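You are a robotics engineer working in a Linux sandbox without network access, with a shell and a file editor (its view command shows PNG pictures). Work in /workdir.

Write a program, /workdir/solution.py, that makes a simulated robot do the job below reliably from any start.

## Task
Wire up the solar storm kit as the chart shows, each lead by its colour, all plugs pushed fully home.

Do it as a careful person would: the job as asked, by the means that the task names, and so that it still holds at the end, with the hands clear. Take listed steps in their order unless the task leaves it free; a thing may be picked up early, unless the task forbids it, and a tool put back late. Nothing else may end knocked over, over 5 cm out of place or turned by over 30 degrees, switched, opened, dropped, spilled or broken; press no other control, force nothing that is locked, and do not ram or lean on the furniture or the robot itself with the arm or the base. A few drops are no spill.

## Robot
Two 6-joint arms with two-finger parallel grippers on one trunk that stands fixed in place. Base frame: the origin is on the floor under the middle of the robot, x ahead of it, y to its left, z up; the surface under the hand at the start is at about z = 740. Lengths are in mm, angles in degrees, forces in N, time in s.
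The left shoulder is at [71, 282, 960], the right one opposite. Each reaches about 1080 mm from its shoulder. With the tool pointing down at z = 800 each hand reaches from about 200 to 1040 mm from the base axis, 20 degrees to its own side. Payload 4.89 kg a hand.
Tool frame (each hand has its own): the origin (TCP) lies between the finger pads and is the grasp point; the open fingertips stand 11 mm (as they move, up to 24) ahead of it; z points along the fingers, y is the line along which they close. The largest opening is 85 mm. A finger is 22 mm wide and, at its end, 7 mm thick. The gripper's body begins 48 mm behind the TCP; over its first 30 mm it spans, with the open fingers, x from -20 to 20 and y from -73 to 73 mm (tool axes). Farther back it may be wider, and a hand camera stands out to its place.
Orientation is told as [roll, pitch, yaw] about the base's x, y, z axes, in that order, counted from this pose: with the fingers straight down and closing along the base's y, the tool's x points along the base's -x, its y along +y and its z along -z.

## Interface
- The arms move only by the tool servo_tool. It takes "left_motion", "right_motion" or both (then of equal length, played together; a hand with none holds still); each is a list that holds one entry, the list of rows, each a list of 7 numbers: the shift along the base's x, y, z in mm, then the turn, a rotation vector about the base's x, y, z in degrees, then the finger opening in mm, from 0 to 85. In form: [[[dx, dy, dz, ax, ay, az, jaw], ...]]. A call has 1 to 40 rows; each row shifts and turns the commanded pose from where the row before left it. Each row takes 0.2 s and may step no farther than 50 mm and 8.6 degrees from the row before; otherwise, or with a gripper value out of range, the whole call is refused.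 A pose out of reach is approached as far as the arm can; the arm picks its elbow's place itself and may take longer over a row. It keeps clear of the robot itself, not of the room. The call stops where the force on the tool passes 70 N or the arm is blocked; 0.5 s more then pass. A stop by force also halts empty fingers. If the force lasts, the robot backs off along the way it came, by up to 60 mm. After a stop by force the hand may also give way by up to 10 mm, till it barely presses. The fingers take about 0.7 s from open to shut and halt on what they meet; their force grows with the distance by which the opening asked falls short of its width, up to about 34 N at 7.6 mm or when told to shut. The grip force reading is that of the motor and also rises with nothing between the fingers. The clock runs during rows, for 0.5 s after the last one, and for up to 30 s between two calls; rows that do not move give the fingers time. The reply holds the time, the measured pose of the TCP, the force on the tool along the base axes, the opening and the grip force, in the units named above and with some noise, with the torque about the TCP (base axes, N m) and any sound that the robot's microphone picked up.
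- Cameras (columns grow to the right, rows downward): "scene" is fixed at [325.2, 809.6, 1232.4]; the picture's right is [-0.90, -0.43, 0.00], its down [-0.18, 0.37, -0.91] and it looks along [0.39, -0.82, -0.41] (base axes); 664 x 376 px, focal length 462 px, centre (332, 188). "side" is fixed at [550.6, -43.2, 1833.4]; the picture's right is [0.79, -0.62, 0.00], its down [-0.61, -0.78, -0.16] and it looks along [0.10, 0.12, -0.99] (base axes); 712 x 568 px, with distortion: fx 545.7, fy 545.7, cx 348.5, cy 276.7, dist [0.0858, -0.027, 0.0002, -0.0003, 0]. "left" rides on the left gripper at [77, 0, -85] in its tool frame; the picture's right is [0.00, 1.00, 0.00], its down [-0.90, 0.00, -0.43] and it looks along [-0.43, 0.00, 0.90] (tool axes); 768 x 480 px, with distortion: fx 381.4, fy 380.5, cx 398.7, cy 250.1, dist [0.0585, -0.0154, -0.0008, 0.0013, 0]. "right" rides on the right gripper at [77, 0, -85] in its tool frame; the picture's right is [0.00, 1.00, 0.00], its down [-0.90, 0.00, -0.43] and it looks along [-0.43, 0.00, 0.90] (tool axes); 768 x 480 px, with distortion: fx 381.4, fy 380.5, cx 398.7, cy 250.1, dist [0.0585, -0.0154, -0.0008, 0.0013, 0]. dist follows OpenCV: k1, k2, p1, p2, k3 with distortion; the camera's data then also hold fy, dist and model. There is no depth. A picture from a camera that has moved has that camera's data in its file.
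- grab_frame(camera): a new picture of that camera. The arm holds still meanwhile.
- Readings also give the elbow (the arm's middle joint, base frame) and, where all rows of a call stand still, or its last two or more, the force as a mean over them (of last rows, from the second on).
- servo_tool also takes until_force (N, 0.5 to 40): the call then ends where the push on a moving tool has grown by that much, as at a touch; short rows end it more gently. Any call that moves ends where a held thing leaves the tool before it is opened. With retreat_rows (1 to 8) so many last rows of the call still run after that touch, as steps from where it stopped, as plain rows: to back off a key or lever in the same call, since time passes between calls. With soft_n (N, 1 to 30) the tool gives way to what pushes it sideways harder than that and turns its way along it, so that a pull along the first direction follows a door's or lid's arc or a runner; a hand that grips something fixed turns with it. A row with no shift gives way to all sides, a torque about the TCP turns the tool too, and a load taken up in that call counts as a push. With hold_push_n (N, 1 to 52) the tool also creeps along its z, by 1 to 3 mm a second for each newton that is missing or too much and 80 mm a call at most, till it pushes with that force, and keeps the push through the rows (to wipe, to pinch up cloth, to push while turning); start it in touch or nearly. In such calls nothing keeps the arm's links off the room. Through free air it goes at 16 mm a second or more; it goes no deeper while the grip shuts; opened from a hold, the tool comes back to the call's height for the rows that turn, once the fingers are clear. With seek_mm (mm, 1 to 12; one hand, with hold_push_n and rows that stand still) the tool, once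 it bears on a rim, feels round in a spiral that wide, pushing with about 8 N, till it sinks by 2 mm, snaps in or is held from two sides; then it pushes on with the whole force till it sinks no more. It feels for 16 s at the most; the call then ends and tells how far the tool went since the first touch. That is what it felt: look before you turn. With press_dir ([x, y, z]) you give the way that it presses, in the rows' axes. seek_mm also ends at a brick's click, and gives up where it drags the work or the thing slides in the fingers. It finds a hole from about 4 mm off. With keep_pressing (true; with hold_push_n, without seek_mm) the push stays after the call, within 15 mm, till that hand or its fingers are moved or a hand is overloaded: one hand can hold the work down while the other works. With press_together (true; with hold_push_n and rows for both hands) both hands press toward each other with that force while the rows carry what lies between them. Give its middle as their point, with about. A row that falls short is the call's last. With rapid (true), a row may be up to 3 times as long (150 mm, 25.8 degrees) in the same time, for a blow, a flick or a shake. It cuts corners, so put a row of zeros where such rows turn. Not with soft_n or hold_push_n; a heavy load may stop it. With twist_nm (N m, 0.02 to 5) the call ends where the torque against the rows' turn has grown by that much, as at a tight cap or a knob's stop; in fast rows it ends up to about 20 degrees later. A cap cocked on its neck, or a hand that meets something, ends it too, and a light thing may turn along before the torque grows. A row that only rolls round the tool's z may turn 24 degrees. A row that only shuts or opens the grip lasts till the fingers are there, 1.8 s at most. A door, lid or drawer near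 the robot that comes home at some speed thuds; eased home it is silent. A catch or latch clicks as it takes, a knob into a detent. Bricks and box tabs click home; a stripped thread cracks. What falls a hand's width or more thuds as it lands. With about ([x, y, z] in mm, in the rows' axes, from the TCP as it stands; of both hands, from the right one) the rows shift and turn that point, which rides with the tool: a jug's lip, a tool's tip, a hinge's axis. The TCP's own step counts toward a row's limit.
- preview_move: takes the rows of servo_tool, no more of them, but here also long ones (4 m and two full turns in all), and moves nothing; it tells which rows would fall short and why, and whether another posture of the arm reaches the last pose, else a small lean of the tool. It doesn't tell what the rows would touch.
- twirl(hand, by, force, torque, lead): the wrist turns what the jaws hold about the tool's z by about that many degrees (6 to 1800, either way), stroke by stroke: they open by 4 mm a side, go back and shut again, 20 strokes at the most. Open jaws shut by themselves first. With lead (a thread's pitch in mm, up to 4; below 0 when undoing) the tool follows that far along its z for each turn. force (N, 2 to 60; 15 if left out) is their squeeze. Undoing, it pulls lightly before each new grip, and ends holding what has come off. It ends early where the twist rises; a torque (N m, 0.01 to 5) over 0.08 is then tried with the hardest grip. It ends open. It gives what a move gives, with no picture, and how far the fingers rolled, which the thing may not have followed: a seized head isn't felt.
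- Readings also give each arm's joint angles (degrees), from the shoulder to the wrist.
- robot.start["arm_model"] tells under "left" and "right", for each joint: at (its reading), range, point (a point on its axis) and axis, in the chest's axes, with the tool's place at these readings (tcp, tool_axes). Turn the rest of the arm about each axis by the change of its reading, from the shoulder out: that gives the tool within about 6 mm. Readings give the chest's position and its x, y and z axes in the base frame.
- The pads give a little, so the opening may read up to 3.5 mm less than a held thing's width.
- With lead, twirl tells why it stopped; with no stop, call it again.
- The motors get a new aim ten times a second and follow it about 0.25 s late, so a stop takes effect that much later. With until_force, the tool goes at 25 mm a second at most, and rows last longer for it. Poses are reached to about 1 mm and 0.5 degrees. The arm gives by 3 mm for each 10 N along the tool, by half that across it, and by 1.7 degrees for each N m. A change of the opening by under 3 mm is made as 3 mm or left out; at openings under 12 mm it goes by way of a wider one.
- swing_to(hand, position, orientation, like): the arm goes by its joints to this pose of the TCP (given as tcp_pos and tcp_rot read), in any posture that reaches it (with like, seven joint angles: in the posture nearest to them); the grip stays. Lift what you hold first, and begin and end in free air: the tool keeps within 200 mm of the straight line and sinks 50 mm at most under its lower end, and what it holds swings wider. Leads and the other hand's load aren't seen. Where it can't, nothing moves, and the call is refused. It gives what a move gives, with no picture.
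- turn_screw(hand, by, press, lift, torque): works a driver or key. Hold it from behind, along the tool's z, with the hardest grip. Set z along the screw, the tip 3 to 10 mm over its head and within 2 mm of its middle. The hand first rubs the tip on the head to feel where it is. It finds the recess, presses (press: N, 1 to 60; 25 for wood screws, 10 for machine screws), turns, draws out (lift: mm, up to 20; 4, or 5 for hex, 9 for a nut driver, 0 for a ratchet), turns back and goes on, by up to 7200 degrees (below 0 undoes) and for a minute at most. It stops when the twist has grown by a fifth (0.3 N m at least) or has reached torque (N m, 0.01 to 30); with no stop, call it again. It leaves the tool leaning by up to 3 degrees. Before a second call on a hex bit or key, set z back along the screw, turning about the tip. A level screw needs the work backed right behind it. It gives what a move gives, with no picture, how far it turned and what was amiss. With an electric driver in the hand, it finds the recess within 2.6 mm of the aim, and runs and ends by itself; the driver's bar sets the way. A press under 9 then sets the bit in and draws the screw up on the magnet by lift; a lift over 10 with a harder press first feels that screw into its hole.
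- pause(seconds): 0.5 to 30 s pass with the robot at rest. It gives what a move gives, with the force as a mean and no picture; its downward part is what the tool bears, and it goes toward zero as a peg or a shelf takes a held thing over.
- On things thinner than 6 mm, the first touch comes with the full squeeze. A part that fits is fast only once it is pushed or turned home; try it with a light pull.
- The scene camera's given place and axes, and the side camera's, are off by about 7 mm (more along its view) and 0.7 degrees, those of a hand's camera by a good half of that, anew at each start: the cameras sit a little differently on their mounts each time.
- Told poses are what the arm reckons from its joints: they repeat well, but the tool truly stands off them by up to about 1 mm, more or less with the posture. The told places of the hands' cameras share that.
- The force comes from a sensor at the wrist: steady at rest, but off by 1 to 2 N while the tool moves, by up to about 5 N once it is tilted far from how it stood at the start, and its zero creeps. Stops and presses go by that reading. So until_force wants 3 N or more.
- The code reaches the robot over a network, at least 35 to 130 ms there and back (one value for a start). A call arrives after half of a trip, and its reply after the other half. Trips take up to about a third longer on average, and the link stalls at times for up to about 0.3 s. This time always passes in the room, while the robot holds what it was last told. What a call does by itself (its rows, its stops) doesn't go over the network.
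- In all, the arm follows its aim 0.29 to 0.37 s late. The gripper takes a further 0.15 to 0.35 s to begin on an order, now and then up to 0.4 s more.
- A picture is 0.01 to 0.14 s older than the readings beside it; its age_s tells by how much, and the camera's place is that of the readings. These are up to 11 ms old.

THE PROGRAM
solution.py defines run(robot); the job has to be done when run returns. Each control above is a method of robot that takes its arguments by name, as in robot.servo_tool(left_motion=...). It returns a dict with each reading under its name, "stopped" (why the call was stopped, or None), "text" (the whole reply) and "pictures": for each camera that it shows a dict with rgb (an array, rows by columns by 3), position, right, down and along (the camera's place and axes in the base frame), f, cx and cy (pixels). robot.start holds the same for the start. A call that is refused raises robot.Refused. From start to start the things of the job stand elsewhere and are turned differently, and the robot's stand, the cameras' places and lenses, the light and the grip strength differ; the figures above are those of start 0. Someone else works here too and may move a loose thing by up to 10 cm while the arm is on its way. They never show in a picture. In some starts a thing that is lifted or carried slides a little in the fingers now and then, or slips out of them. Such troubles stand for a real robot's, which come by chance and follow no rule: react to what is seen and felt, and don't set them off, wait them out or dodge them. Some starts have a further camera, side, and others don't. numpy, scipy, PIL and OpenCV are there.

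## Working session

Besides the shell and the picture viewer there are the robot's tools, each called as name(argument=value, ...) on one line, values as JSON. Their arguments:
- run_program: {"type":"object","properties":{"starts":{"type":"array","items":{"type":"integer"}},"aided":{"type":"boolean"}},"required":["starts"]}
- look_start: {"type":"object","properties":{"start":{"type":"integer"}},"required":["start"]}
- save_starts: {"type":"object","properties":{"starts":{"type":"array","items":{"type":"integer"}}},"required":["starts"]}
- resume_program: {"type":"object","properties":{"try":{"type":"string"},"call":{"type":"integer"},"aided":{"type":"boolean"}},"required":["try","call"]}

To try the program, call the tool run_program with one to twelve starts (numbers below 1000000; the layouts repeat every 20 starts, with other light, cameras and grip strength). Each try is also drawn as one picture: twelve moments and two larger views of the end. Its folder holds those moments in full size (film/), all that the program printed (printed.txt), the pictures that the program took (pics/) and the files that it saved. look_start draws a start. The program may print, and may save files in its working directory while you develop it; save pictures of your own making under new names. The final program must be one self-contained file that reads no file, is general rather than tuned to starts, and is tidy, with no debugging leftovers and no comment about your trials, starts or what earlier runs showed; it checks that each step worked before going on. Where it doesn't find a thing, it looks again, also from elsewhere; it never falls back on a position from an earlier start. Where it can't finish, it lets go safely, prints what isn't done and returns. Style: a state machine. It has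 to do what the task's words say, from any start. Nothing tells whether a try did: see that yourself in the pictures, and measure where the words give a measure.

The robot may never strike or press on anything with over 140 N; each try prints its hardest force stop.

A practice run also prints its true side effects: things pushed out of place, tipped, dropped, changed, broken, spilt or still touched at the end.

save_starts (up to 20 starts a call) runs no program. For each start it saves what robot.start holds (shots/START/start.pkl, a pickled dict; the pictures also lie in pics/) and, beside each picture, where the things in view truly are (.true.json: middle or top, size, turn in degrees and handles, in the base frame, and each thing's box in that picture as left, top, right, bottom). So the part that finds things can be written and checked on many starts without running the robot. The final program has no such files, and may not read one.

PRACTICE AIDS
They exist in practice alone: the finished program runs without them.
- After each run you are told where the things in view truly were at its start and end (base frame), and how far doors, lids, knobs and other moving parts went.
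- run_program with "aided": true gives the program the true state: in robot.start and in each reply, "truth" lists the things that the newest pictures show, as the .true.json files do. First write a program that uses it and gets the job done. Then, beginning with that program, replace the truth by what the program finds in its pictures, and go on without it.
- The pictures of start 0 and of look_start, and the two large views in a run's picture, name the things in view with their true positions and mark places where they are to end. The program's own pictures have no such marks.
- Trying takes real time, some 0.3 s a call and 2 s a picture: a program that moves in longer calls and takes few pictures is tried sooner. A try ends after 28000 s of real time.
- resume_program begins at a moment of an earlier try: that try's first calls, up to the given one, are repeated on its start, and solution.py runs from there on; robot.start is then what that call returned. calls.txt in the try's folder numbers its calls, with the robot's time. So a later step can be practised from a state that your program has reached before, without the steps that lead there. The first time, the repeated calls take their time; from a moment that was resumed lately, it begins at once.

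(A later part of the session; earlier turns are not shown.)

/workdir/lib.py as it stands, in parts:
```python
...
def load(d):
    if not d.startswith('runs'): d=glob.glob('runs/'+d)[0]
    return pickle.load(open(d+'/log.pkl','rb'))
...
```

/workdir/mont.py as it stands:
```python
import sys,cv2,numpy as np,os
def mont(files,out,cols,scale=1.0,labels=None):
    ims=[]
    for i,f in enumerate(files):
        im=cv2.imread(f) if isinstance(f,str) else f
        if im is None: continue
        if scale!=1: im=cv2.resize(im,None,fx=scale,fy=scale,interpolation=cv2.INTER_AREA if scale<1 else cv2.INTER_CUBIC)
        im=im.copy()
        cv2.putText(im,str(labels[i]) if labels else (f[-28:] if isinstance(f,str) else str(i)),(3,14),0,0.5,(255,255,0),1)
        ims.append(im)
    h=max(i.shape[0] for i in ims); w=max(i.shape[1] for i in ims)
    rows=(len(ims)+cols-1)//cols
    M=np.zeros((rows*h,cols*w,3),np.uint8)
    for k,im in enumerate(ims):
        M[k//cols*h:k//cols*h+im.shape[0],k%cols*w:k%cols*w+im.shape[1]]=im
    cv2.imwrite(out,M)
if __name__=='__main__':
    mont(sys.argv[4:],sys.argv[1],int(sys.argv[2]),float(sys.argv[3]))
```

```bash
cd /workdir && cat dbg.py plans.py tr.py n.sh mock.py && cat src/30_row.py src/40_colour.py | head -140
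```

```text
# ---- development wrapper (not part of the final program)
import pickle as _pickle, time as _time, traceback as _tb
_LOG = []; _TAG = [""]; _NOTE = []; _SPY = []; _PLANS = []
class _Spy:
    def __init__(s, robot):
        s._r = robot; s.start = robot.start; s.Refused = robot.Refused; s.clock = 0; s._keep("start", {}, robot.start); _SPY.append(s)
    def _keep(s, name, k, r):
        e = {a: b for a, b in r.items() if a not in ("pictures", "arm_model")}
        e["pictures"] = {c: dict(p, rgb=cv2.imencode(".png", np.asarray(p["rgb"], np.uint8))[1]) for c, p in r.get("pictures", {}).items()}
        s.clock = r.get("clock", s.clock)
        for l in r.get("text", "").splitlines():
            if l.startswith("heard"): _NOTE.append("<" + l[7:] + ">")
        if r.get("stopped") and "until_force" not in k: _NOTE.append("[" + r["stopped"][15:70] + "]")
        _LOG.append(dict(call=name, args=k, reply=e, tag=_TAG[0]))
    def __getattr__(s, name):
        f = getattr(s._r, name)
        def g(**k):
            r = f(**k); s._keep(name, k, r); return r
        return g
def _wrap(cls, name, fmt):
    f = getattr(cls, name)
    def g(s, *a, **k):
        r = f(s, *a, **k); _NOTE.append(fmt(s, a, r)); return r
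    setattr(cls, name, g)
def _rel(S, p): return "%d,%d" % (S.face_x - p[0], p[1] - S.sockets[3, 1])
def _bp(s, a, r):
    _PLANS.append(dict(n=len(_LOG) - 1, lead=s.lead, seats=s.seats))
    return "{%s u:%s} P%.2f/%d%d" % (" ".join("in" if p.socket is not None else "%s@%d%s" % (_rel(s.sight, p.pos), p.yaw, "" if p.match else "?") for p in s.lead.plugs), "".join(c[0] for c in s.lead.under), *r)
def _bs(s, a, r):
    _PLANS[-1]["slide"] = r[1]
    return "S%.2f" % r[0] + ("" if r[1] is None or r[0] + .6 > 9 else "(%s>%s)" % (_rel(s.sight, r[1].start), _rel(s.sight, r[1].end)))
_wrap(Planner, "best_plug", _bp); _wrap(Planner, "best_slide", _bs)
_wrap(Sight, "refit", lambda s, a, r: "fit%.2f/%.0f" % (r.match, gap(r.pos, a[1].pos)))
_wrap(Sight, "plug_in", lambda s, a, r: "%d:none" % a[1] if r is None else "%d:%.1f" % (a[1], r.pos[0] - s.sockets[a[1], 0] + 14))
_wrap(Arm, "lower", lambda s, a, r: "low%.1f" % r if abs(r) > 1.2 else "")
_wrap(Arm, "grip", lambda s, a, r: "g%.1f" % r if a[0] == 0 else "")
_wrap(Job, "push", lambda s, a, r: "push%.1f" % s.pin_depth())
_wrap(Job, "feel", lambda s, a, r: "feel%.1f(%.1f,%.1f)" % (s.pin_depth(), *(s.arm.pos - s.home(s.socket) - s.held)[1:]))
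def _state(name):
    f = getattr(Job, name)
    def g(s):
        _TAG[0] = "%s %s" % (name, s.colour); n = len(_LOG); r = f(s)
        if name == "measure": _pickle.dump((s.sockets, {k: a.mount for k, a in s.arms.items()}), open("cal.pkl", "wb"))
        t = " ".join(x for x in _NOTE if x); _NOTE.clear()
        if name != "choose":
            with open("notes.txt", "a") as o:
                o.write("\n%d %ds %s %s " % (n, _SPY[0].clock, (s.colour or "-")[0].upper(), name) if name in ("plan", "inspect", "finish", "find_kit") else "| %s " % name); o.write(t + " ")
        return r
    setattr(Job, name, g)
for _s in State: _state(_s.name.lower())
_run = run
def run(robot):
    t = _time.time(); c = _time.process_time()
    try: _run(_Spy(robot))
    except Exception: print(_tb.format_exc()[-900:])
    finally:
        _pickle.dump(_LOG, open("log.pkl", "wb"))
        _pickle.dump([dict(n=p["n"], colour=p["lead"].colour, path=p["lead"].path, plugs=[(q.pos, q.yaw, q.match, q.socket) for q in p["lead"].plugs], slide=p["slide"] and (p["slide"].start, p["slide"].end)) for p in _PLANS if "slide" in p], open("plans.pkl", "wb"))
        open("time.txt", "w").write("real %.0f cpu %.0f\n" % (_time.time() - t, _time.process_time() - c))
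from lib import *
import sys
# plans.py run n0-n1|n,n,.. cols scale [tagprefixes]
r=sys.argv[1]; L=load(r); so,m=cal(r)[:2]; P={p['n']:p for p in pickle.load(open(glob.glob('runs/'+r)[0]+'/plans.pkl','rb'))}
a=sys.argv[2]; N=range(int(a.split('-')[0]),int(a.split('-')[1])+1) if '-' in a else [int(x) for x in a.split(',')]
pre=tuple(sys.argv[5].split(',')) if len(sys.argv)>5 else ('plan','survey')
ims=[];lab=[]
for n in N:
    if n>=len(L): break
    if ',' in a and L[n]['call']!='grab_frame': n=next(k for k in range(n,len(L)) if L[k]['call']=='grab_frame')
    e=L[n]
    if e['call']!='grab_frame' or not e['tag'].startswith(pre): continue
    v=picof(e,m)[1]; im=bgr(v)
    if n in P:
        p=P[n]; cv2.polylines(im,[v.project(p['path']).astype(np.int32)],False,(0,0,0),1)
        nxt=next((x['tag'] for x in L[n+1:] if not x['tag'].startswith('plan')),'')
        if p['slide'] and nxt.startswith('slide'): cv2.arrowedLine(im,*(tuple(v.project(q).astype(int)) for q in p['slide']),(255,0,255),2,tipLength=.05)
    ims.append(im[:400]); lab.append('%d %s'%(n,e['tag']))
mont(ims,'v/a.png',int(sys.argv[3]),float(sys.argv[4]),lab)
from lib import *
import sys,re,time
W={'yellow':(0,2),'red':(1,3),'green':(4,5),'white':(6,8),'blue':(7,9)}
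def sight(r,n):
    r='*_start'+r; L=load(r); so,m=cal(r)[:2]; n=next(k for k in range(int(n),len(L)) if L[k]['call']=='grab_frame'); d=glob.glob('runs/'+r)[0]
    seated={int(k) for line in open(d+'/notes.txt').read().split('\n')[2:] if int(line.split()[0])<n-7 for k in re.findall(r'release (\d):-?\d',line)}
    S=Sight(picof(L[n],m)[1],so)
    return S,seated,{c:[Plug(so[k]-[14,0,0],0.,1.,k) for k in W[c] if k in seated] for c in W}
def draw(S,leads,y0=None,w=700):
    y0=S.view.pos[1]+w/2 if y0 is None else y0
    P=grid([S.face_x,y0,CABLE_Z],[-1,0,0],[0,-1,0],np.arange(0,380.),np.arange(0,w*1.)); im=bgr(S.view.sample(S.view.rgb,P))
    px=lambda z:np.stack([y0-np.imag(z),S.face_x-np.real(z)],-1).round().astype(np.int32)
    for l in leads.values():
        cv2.polylines(im,[px(l.outline())],False,(0,0,0),1)
        for p in l.plugs: cv2.circle(im,tuple(px(flat(p.pos)).tolist()),2,(0,0,0) if p.match else (255,0,255),-1 if p.match else 4)
        for c,pl,sg in l.underpasses: cv2.circle(im,tuple(px(pl).tolist()),10,PAL[COLOURS.index(c)].tolist(),2)
    return im,px
if __name__=='__main__':
    ims=[];lab=[]
    for a in sys.argv[3:]:
        S,seated,sp=sight(*a.split(':')); t=time.time(); leads=S.leads(sp); t=time.time()-t
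        ims.append(draw(S,leads)[0]); lab.append(a+' '+' '.join('%s%d%s'%(c[0],len(l.path),''.join('<'+x[0] for x in l.under())) for c,l in leads.items()))
    print('%.1fs'%t); mont(ims,'v/a.png',int(sys.argv[1]),float(sys.argv[2]),lab)
for r in "$@"; do echo "== $r"; cat runs/*_start$r/notes.txt | sed 's/  */ /g; s/| carry | insert//; s/| release/rel/; s/\[5 ([a-z]* hand): it sank[^]]*\] *//g; s/ plan / /; s/fit1.00/f/; s/| pick/pk/; s/<snap>/!/g; s/\([0-9]\)s \([A-Z]\)/\1s \2/' | grep -v '^[0-9]* [0-9]*s [A-Z] *$' | awk 'NR>2' | cut -c1-${W:-190}; done
import os,sys,pickle,glob,cv2,numpy as np,random
from scipy.spatial.transform import Rotation as Ro
L=pickle.load(open('runs/008_start4/log.pkl','rb'))+[e for e in pickle.load(open('runs/006_start24/log.pkl','rb')) if e['tag']=='chart']
src=open('solution.py').read(); os.makedirs('/tmp/mock',exist_ok=True); os.chdir('/tmp/mock')
if os.path.exists('notes.txt'): os.remove('notes.txt')
random.seed(int(sys.argv[1]) if len(sys.argv)>1 else 0)
class R:
    class Refused(Exception): pass
    def __init__(s):
        s.start=dict(L[0]['reply'],pictures={}); s.st=dict(s.start); s.n=0
    def servo_tool(s,left_motion=None,right_motion=None,**k):
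        side='left' if left_motion else 'right'; rows=np.array((left_motion or right_motion)[0]); assert 1<=len(rows)<=40 and rows.shape[1]==7
        assert np.linalg.norm(rows[:,:3],axis=1).max()<=50 and np.linalg.norm(rows[:,3:6],axis=1).max()<=8.6
        p=np.array(s.st[side+'_tcp_pos'])+rows[:,:3].sum(0); r=Ro.from_euler('xyz',s.st[side+'_tcp_rot'],degrees=True)
        for w in rows: r=Ro.from_rotvec(w[3:6],degrees=True)*r
        txt='';stop=None
        if k.get('until_force',0)>20:
            stop='stopped in row xx force'; u=random.random(); p[0]-=k['until_force']/3+7+(0 if u<.6 else 5 if u<.8 else 10); txt='heard: snap'*(u<.6)
        j=rows[-1,6]; op=j if j>0 else (s.st[side+'_opening'] if s.st[side+'_opening']<15 else 13. if abs(r.as_euler('xyz',degrees=True)[1])>5 else 2.)
        s.st.update({side+'_tcp_pos':p.tolist(),side+'_tcp_rot':r.as_euler('xyz',degrees=True).tolist(),side+'_opening':op,'text':txt,'stopped':stop,'clock':s.st['clock']+.2*len(rows)+.5})
        return dict(s.st)
    def grab_frame(s,camera):
        A=Ro.from_euler('xyz',s.st[camera+'_tcp_rot'],degrees=True).as_matrix()@np.diag([-1,1,-1]); c=s.st[camera+'_tcp_pos']+A@[77,0,-85]; al=A@[-.43,0,.9]
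        P=[p for e in L if e['call']=='grab_frame' for p in e['reply']['pictures'].values()]
        p=min(P,key=lambda p:np.linalg.norm(p['position']-c)+200*np.linalg.norm(p['along']-al))
        return dict(text='taken',pictures={camera:dict(p,rgb=cv2.imdecode(p['rgb'],1))})
g={'__name__':'solution'}; import types; m=types.ModuleType('solution'); sys.modules['solution']=m; exec(src,m.__dict__); m.run(R())
print(open('notes.txt').read()[:int(sys.argv[2]) if len(sys.argv)>2 else 3000]); print(open('time.txt').read())

# ---------------------------------------------------------------- the devices

def find_controller(view):
    """The middle of the blue controller's front edge on the table, or None."""
    xs, ys = np.arange(450.0, 1150.0, 2.0), np.arange(-500.0, 700.0, 2.0)
    red, green, blue = np.moveaxis(view.sample(view.rgb, grid(TABLE_Z * UP, [1, 0, 0], [0, 1, 0], xs, ys)) + 8, -1, 0)
    mask = ((blue > 1.3 * red) & (blue > 1.1 * green) & (green > 1.15 * red)).astype(np.uint8)
    mask = cv2.morphologyEx(mask, cv2.MORPH_CLOSE, np.ones((17, 1), np.uint8))
    mask = cv2.morphologyEx(mask, cv2.MORPH_OPEN, np.ones((9, 21), np.uint8))
    labels, _ = ndimage.label(mask)
    for index, (rows, _) in sorted(enumerate(ndimage.find_objects(labels), 1), key=lambda b: b[1][0].start):
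        front = np.flatnonzero((labels[rows.start:rows.start + 4] == index).any(0))
        if 125 < 2 * len(front) < 185 and 2 * (rows.stop - rows.start) > 50:
            return np.array([xs[rows.start], ys[front].mean(), TABLE_Z])
    return None


def spot_socket(view, guess, reach):
    """The pixel of the socket within `reach` (sideways, upward) of the guess, or None.

    A socket is a dark hole in a lighter ring, on a plain face.
    """
    step, margin = 0.25, 32
    ys, zs = (np.arange(-int(r / step) - margin, int(r / step) + margin + 1) * step for r in reach)
    points = grid(guess, UP, [0, 1, 0], zs, ys)
    brightness = view.sample(view.rgb, points, -1e6).mean(-1)
    shade = np.log(np.maximum(brightness, 0) + 10.0)
    dz, dy = np.mgrid[-margin:margin + 1, -margin:margin + 1] * step
    radius, bearing = np.hypot(dy, dz), np.arctan2(dz, dy)

    def mean_over(weights):
        return cv2.filter2D(shade, -1, (weights / weights.sum()).astype(np.float32))

    def sectors(middle, width):
        ring = np.exp(-0.5 * ((radius - middle) / width) ** 2)
        return np.array([mean_over(ring * (np.cos(bearing - k * np.pi / 4) > 0.9)) for k in range(8)])

    hole, ring = mean_over(np.clip((2.2 - radius) / step, 0, 1)), sectors(3.2, 0.3)
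    score = np.maximum(ring, sectors(4.2, 0.3)).min(0) - hole - 2 * sectors(6.0, 0.7).std(0)
    score[ndimage.minimum_filter(brightness, 2 * margin + 1, mode="constant", cval=-1) < 0] = 0
    if score.max() < 0.12:
        return None
    row, column = np.unravel_index(score.argmax(), score.shape)
    window = np.s_[row - 7:row + 8, column - 7:column + 8]
    near = (ring.mean(0) - hole)[window]
    weights = np.clip(near - 0.85 * near.max(), 0, None)
    return view.project(np.tensordot(weights / weights.sum(), points[window], 2))


def sight_sockets(views, guess, reach):
    """All sightings (side, view, socket's index, pixel) in the views, given as (side, view)."""
    sightings = []
    for (side, view), (k, place) in itertools.product(views, enumerate(guess)):
        toward = place - view.pos
        if np.linalg.norm(toward) < 340 and unit(toward)[0] > 0.55:
            pixel = spot_socket(view, place, reach)
            if pixel is not None:
                sightings.append((side, view, k, pixel))
    return sightings


def calibrate(sightings, guess):
    """Fits the sockets and both cameras' mounts to sightings (side, view, socket's index, pixel).

    Returns the sockets, the mounts by side and each sighting's miss in pixels.
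    """
    def unpack(x):
        return x[:30].reshape(10, 3), {"left": x[30:36], "right": x[36:42]}

    def misses(x):
        sockets, mounts = unpack(x)
        for view, side in {view: side for side, view, _, _ in sightings}.items():
            view.set_mount(mounts[side])
        return np.array([view.project(sockets[k]) - pixel for _, view, k, pixel in sightings])

    def residuals(x):
        sockets, mounts = unpack(x)
        shift = (sockets - guess).mean(0)
        return np.concatenate([misses(x).ravel() / 0.4, ((sockets - guess - shift) / [0.6, 2.0, 0.4]).ravel(),
                               *(m / [2.5, 2.5, 6, 0.35, 0.35, 0.35] for m in mounts.values())])

    x = np.r_[guess.ravel(), np.zeros(12)]
    for loss in ("soft_l1", "cauchy"):
        x = least_squares(residuals, x, loss=loss, f_scale=2.5, max_nfev=30).x
    return *unpack(x), np.linalg.norm(misses(x), axis=1)


def measure_sockets(views, guess):
    """The sockets' places, the cameras' mounts, and how often each socket was sighted."""
    sockets, mounts, counts = guess, None, np.zeros(10, int)
    for reach in ((20, 13), (6, 3)):
        sightings = sight_sockets(views, sockets, reach)
        if len(sightings) < 8:
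            break
        sockets, mounts, miss = calibrate(sightings, guess)
        counts = np.bincount([k for (_, _, k, _), m in zip(sightings, miss) if m < 2.0], minlength=10)
    return sockets, mounts, counts


# ---------------------------------------------------------------- the leads' colours

def against_wood(view, face_x):
    """The logarithm of each pixel's red, green and blue over those of the wood near it."""
    tint = np.log(cv2.GaussianBlur(view.rgb, (0, 0), 0.6) + 8)
    height, width = tint.shape[:2]
    pixels = np.mgrid[2:height:4, 2:width:4][::-1].reshape(2, -1).T
    small = tint[2::4, 2::4]
    depth = face_x - view.on_plane(pixels, TABLE_Z * UP, UP)[:, 0].reshape(small.shape[:2])
    table = (depth > 5) & (depth < TABLE_DEPTH - 10)
    table &= small[..., 0] > np.percentile(small[table, 0], 70) - 0.7
    off = small - np.median(small[table], axis=0)
    wood = table & (abs(off[..., 0] - off[..., 1]) < 0.15) & (abs(off[..., 2] - off[..., 1]) < 0.25)
    spread = 18 * view.focal[0] / (view.pos[2] - TABLE_Z) / 4
    weight = cv2.GaussianBlur(wood.astype(np.float32), (0, 0), spread)[..., None]
    ground = (cv2.GaussianBlur(small * wood[..., None], (0, 0), spread) + 0.02 * np.median(small[wood], axis=0)) / (weight + 0.02)
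    return tint - cv2.resize(ground, (width, height))


def colour_scores(view, face_x):
    """For each pixel and each of COLOURS, 0 to 1: how well it shows that colour."""
    red, green, blue = np.moveaxis(against_wood(view, face_x), -1, 0)
    warm, cool = red - green, blue - green
    sallow = ramp(-cool - 1.6 * warm, 0.1, 0.27) * ramp(cool, 0.22, 0.12)
    pale_yellow = sallow * ramp(red, -0.04, 0.02) * ramp(green, 0.03, 0.1)
    deep_yellow = ramp(-cool - 2 * np.maximum(abs(warm) - 0.08, 0), 0.2, 0.5) * ramp(green, -0.7, -0.3)
    return np.stack([ramp(warm + np.minimum(cool + 0.1, 0), 0.12, 0.35) * ramp(red, -0.7, -0.4),
                     np.maximum(pale_yellow, deep_yellow),
                     ramp(cool, 0.06, 0.18) * ramp(green, 0.0, 0.1) * ramp(red, -0.15, -0.04) * (1 - sallow),
                     ramp(-warm - 1.5 * np.maximum(cool, 0), 0.15, 0.45) * ramp(-red, 0.03, 0.15),
                     ramp(np.minimum(cool, -2 * warm), 0.3, 0.7) * ramp(-red, 0.1, 0.3)], -1)
```

View /workdir/v/layouts.png

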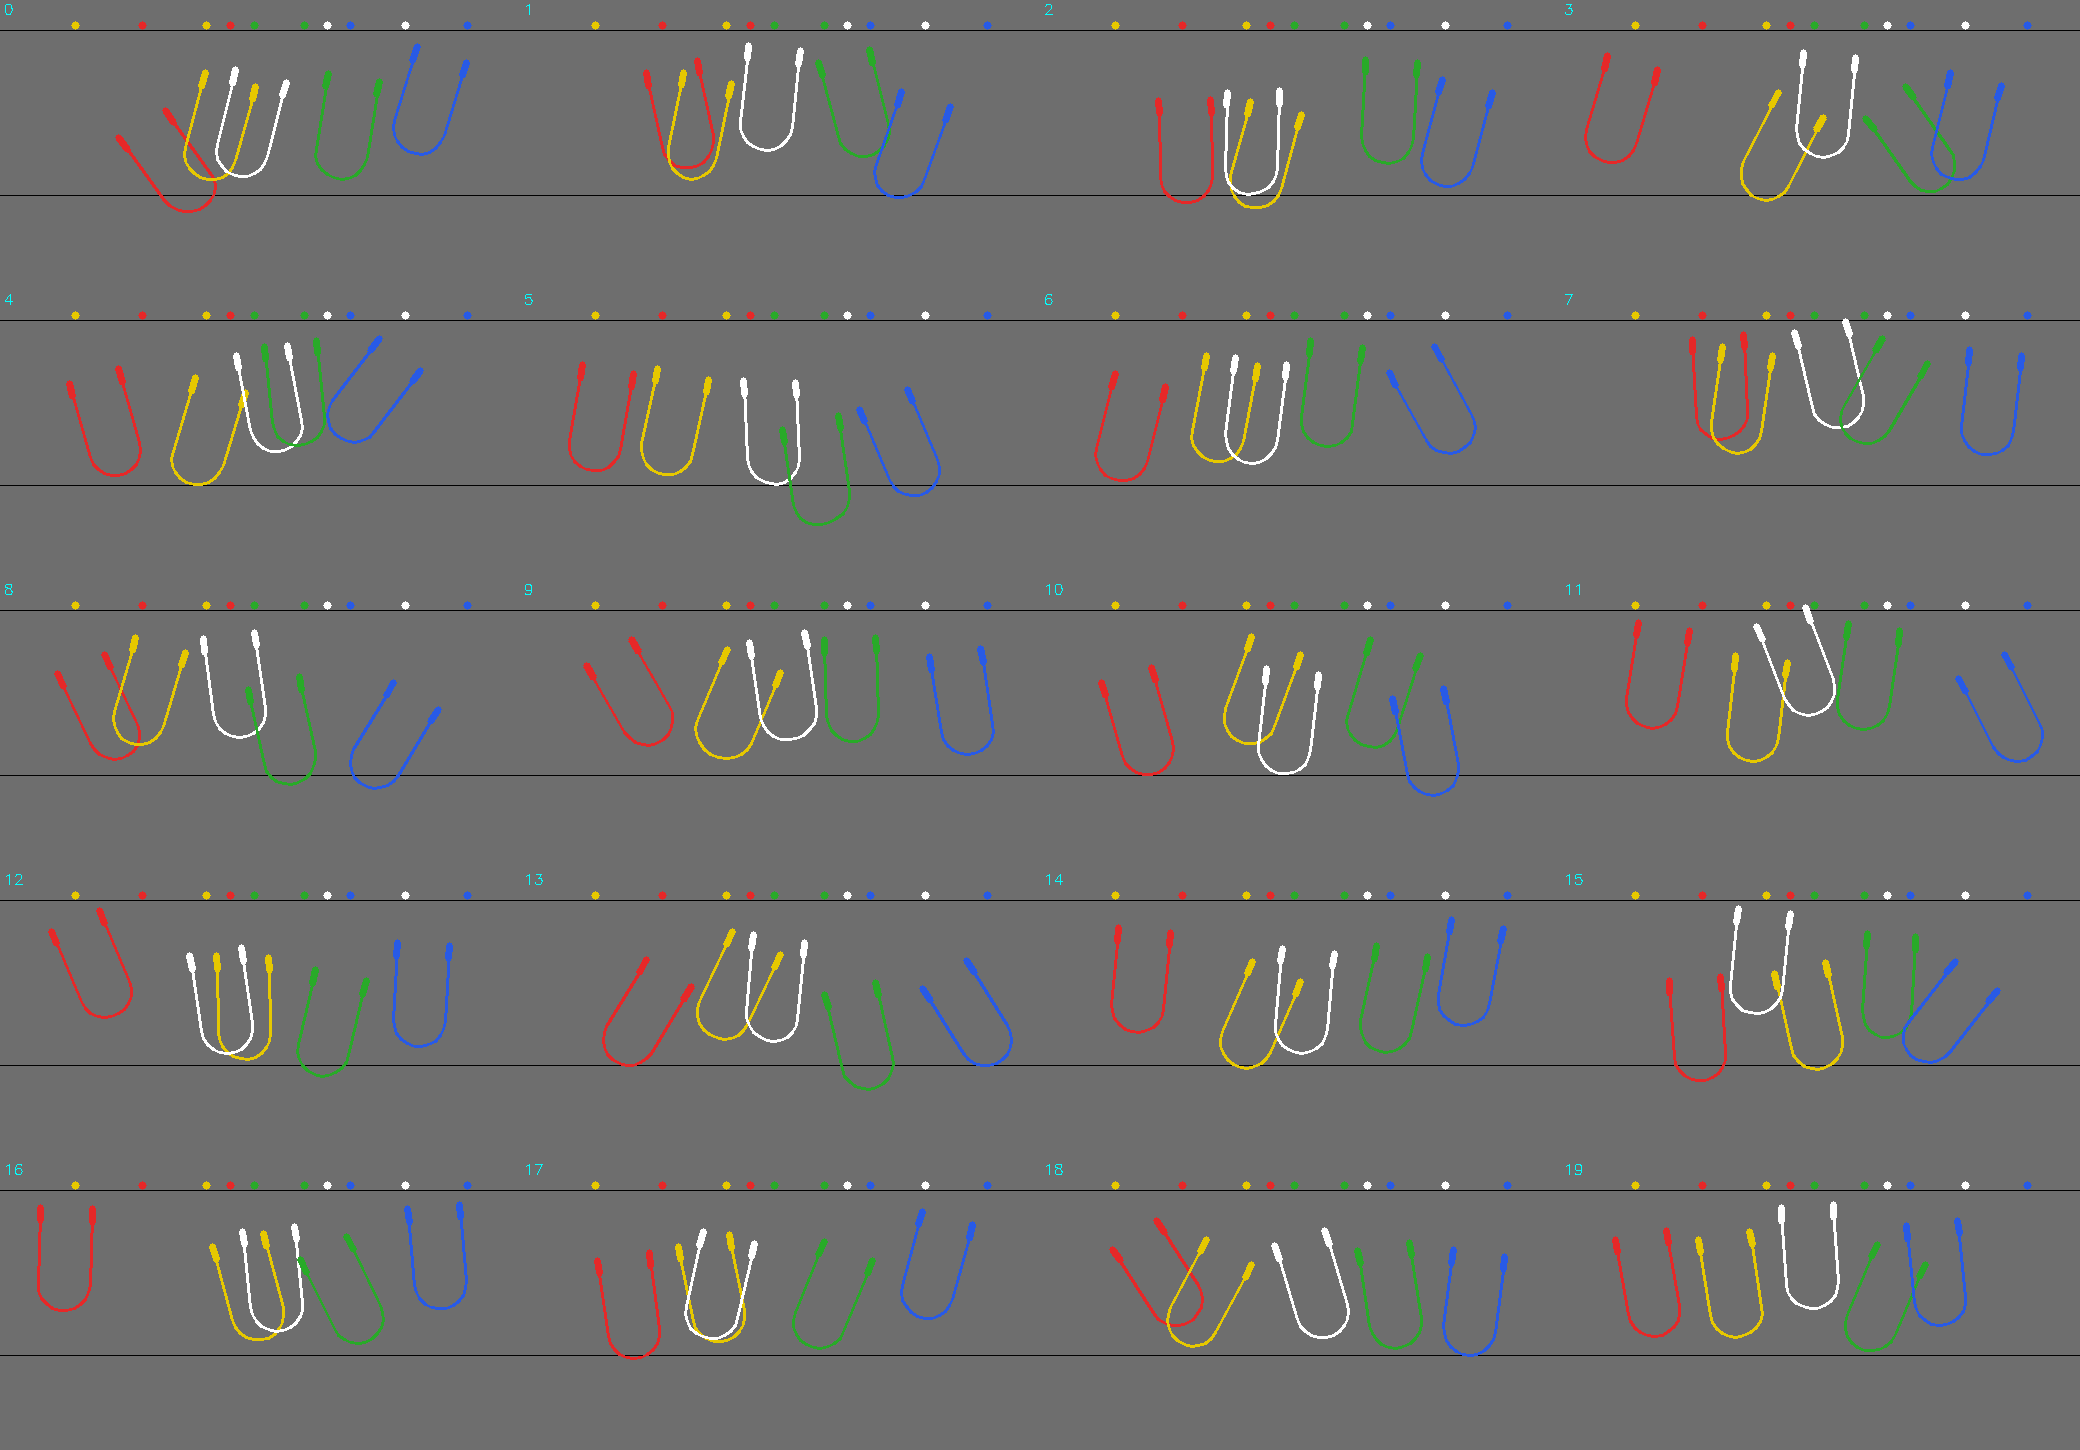

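```bash
cd /workdir && cat lib.py | head -30; cat > /tmp/q.py <<'E'
from lib import *
import collections
for r in ('011_start121','011_start122'):
    L=load(r); c=0
    for n,e in enumerate(L):
        t=e['reply'].get('text','')
        if 'short' in t or 'reach' in t:
            c+=1
            if c<3: print(r,n,e['tag'],e['reply'].get('stopped'),[l for l in t.splitlines() if 'short' in l or 'reach' in l])
import pickle
D=pickle.load(open('layouts.pkl','rb'))
print(type(D), list(D)[:2] if isinstance(D,dict) else D[0].keys() if isinstance(D[0],dict) else len(D[0]))
E
cp /tmp/q.py q.py; python q.py; cat layouts.py | head -30
```

```text
import pickle,glob,cv2,numpy as np
exec(''.join(open(f).read() for f in sorted(glob.glob('/workdir/src/*.py'))))
from mont import mont
def load(d):
    if not d.startswith('runs'): d=glob.glob('runs/'+d)[0]
    return pickle.load(open(d+'/log.pkl','rb'))
def picof(e,mounts=None):
    (c,p),=e['reply']['pictures'].items()
    return c,View(dict(p,rgb=cv2.imdecode(p['rgb'],1)),None if mounts is None else mounts[c])
def bgr(v): return np.ascontiguousarray(np.clip(v.rgb if hasattr(v,'rgb') else v,0,255).astype('u1')[...,::-1])
def pics(L,tag=None): return [e for e in L if e['call']=='grab_frame' and (tag is None or e['tag']==tag)]
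PAL=np.array([(40,40,255),(0,230,255),(255,255,255),(40,220,40),(255,90,40)],float)
def paint(S): return np.clip(S@PAL,0,255).astype('u1')
def cal(r):
    import os
    d=glob.glob('runs/'+r)[0]
    if not os.path.exists(d+'/cal.pkl'): d=d.replace('009','008')
    return pickle.load(open(d+'/cal.pkl','rb'))
011_start121 76 plan green None ['right hand out of reach, approached as far as the arm can: row 2 (row 2: joint 3 at its end (1 is at the shoulder); short by 29.0 mm and 0.0 degrees)']
011_start121 78 plan green None ['right hand out of reach, approached as far as the arm can: row 1 (row 1: joint 3 at its end (1 is at the shoulder); short by 20.0 mm and 5.0 degrees)']
011_start122 204 plan white None ['right hand out of reach, approached as far as the arm can: row 12 (row 12: joint 3 at its end (1 is at the shoulder); short by 30.0 mm and 1.0 degrees)']
011_start122 206 plan white None ['right hand out of reach, approached as far as the arm can: row 1 (row 1: joint 3 at its end (1 is at the shoulder); short by 28.0 mm and 2.0 degrees)']
<class 'dict'> [0, 1]
import json,glob,numpy as np,cv2,pickle
from mont import mont
COL=dict(red=(40,40,230),yellow=(0,200,230),white=(255,255,255),green=(40,170,40),blue=(230,90,40))
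XY=[(808,110),(835,150),(816,152),(712,53),(665,160),(775,55),(760,160),(770,35),(720,100),(715,55),(715,70),(775,130),(760,115),(815,-38),(805,119),(859,59),(810,160),(805,12),(736,55),(715,12)]
def layout(s):
    T={}
    for f in glob.glob(f'shots/{s}/pics/*true.json'):
        d=json.load(open(f))
        for t in d['things']: T[(t['name'],tuple(t['centre']))]=t
    return list(T.values())
if __name__=='__main__':
  ims=[];out={}
  for s in range(20):
    T=layout(s)
    if s==0: print({t['name'] for t in T})
    X,Y=XY[s]
    im=np.full((290,520,3),110,np.uint8)
    def px(p): return (int(230-(p[1]-Y)*0.5),int(30+(X-p[0])*0.5))
    cv2.line(im,px((X,900)),px((X,-900)),(0,0,0),1); cv2.line(im,px((X-330,900)),px((X-330,-900)),(0,0,0),1)
    for y,col in zip([310,175,48,0,-48,-149,-195,-241,-350,-475],'yellow red yellow red green green white blue white blue'.split()):
        cv2.circle(im,px((X+10,Y+y)),4,COL[col],-1)
    out[s]={}
    for col in COL:
        P=[t for t in T if t['name']==col+' plug']
        out[s][col]=[(t['centre'][0]-X,t['centre'][1]-Y,t['centre'][2],t['yaw']+90) for t in P]
        if len(P)!=2: print(s,col,len(P)); continue
        a,b=[np.array(t['centre'][:2]) for t in P]; yaw=np.radians(np.mean([t['yaw']+90 for t in P])); f=np.array([np.cos(yaw),np.sin(yaw)])
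        m=(a+b)/2-f*140; r=(a-b)/2
        pts=[a]+[m+r*np.cos(t)-f*52*np.sin(t) for t in np.linspace(0,np.pi,12)]+[b]
        cv2.polylines(im,[np.array([px(p) for p in pts])],False,COL[col],2)
```

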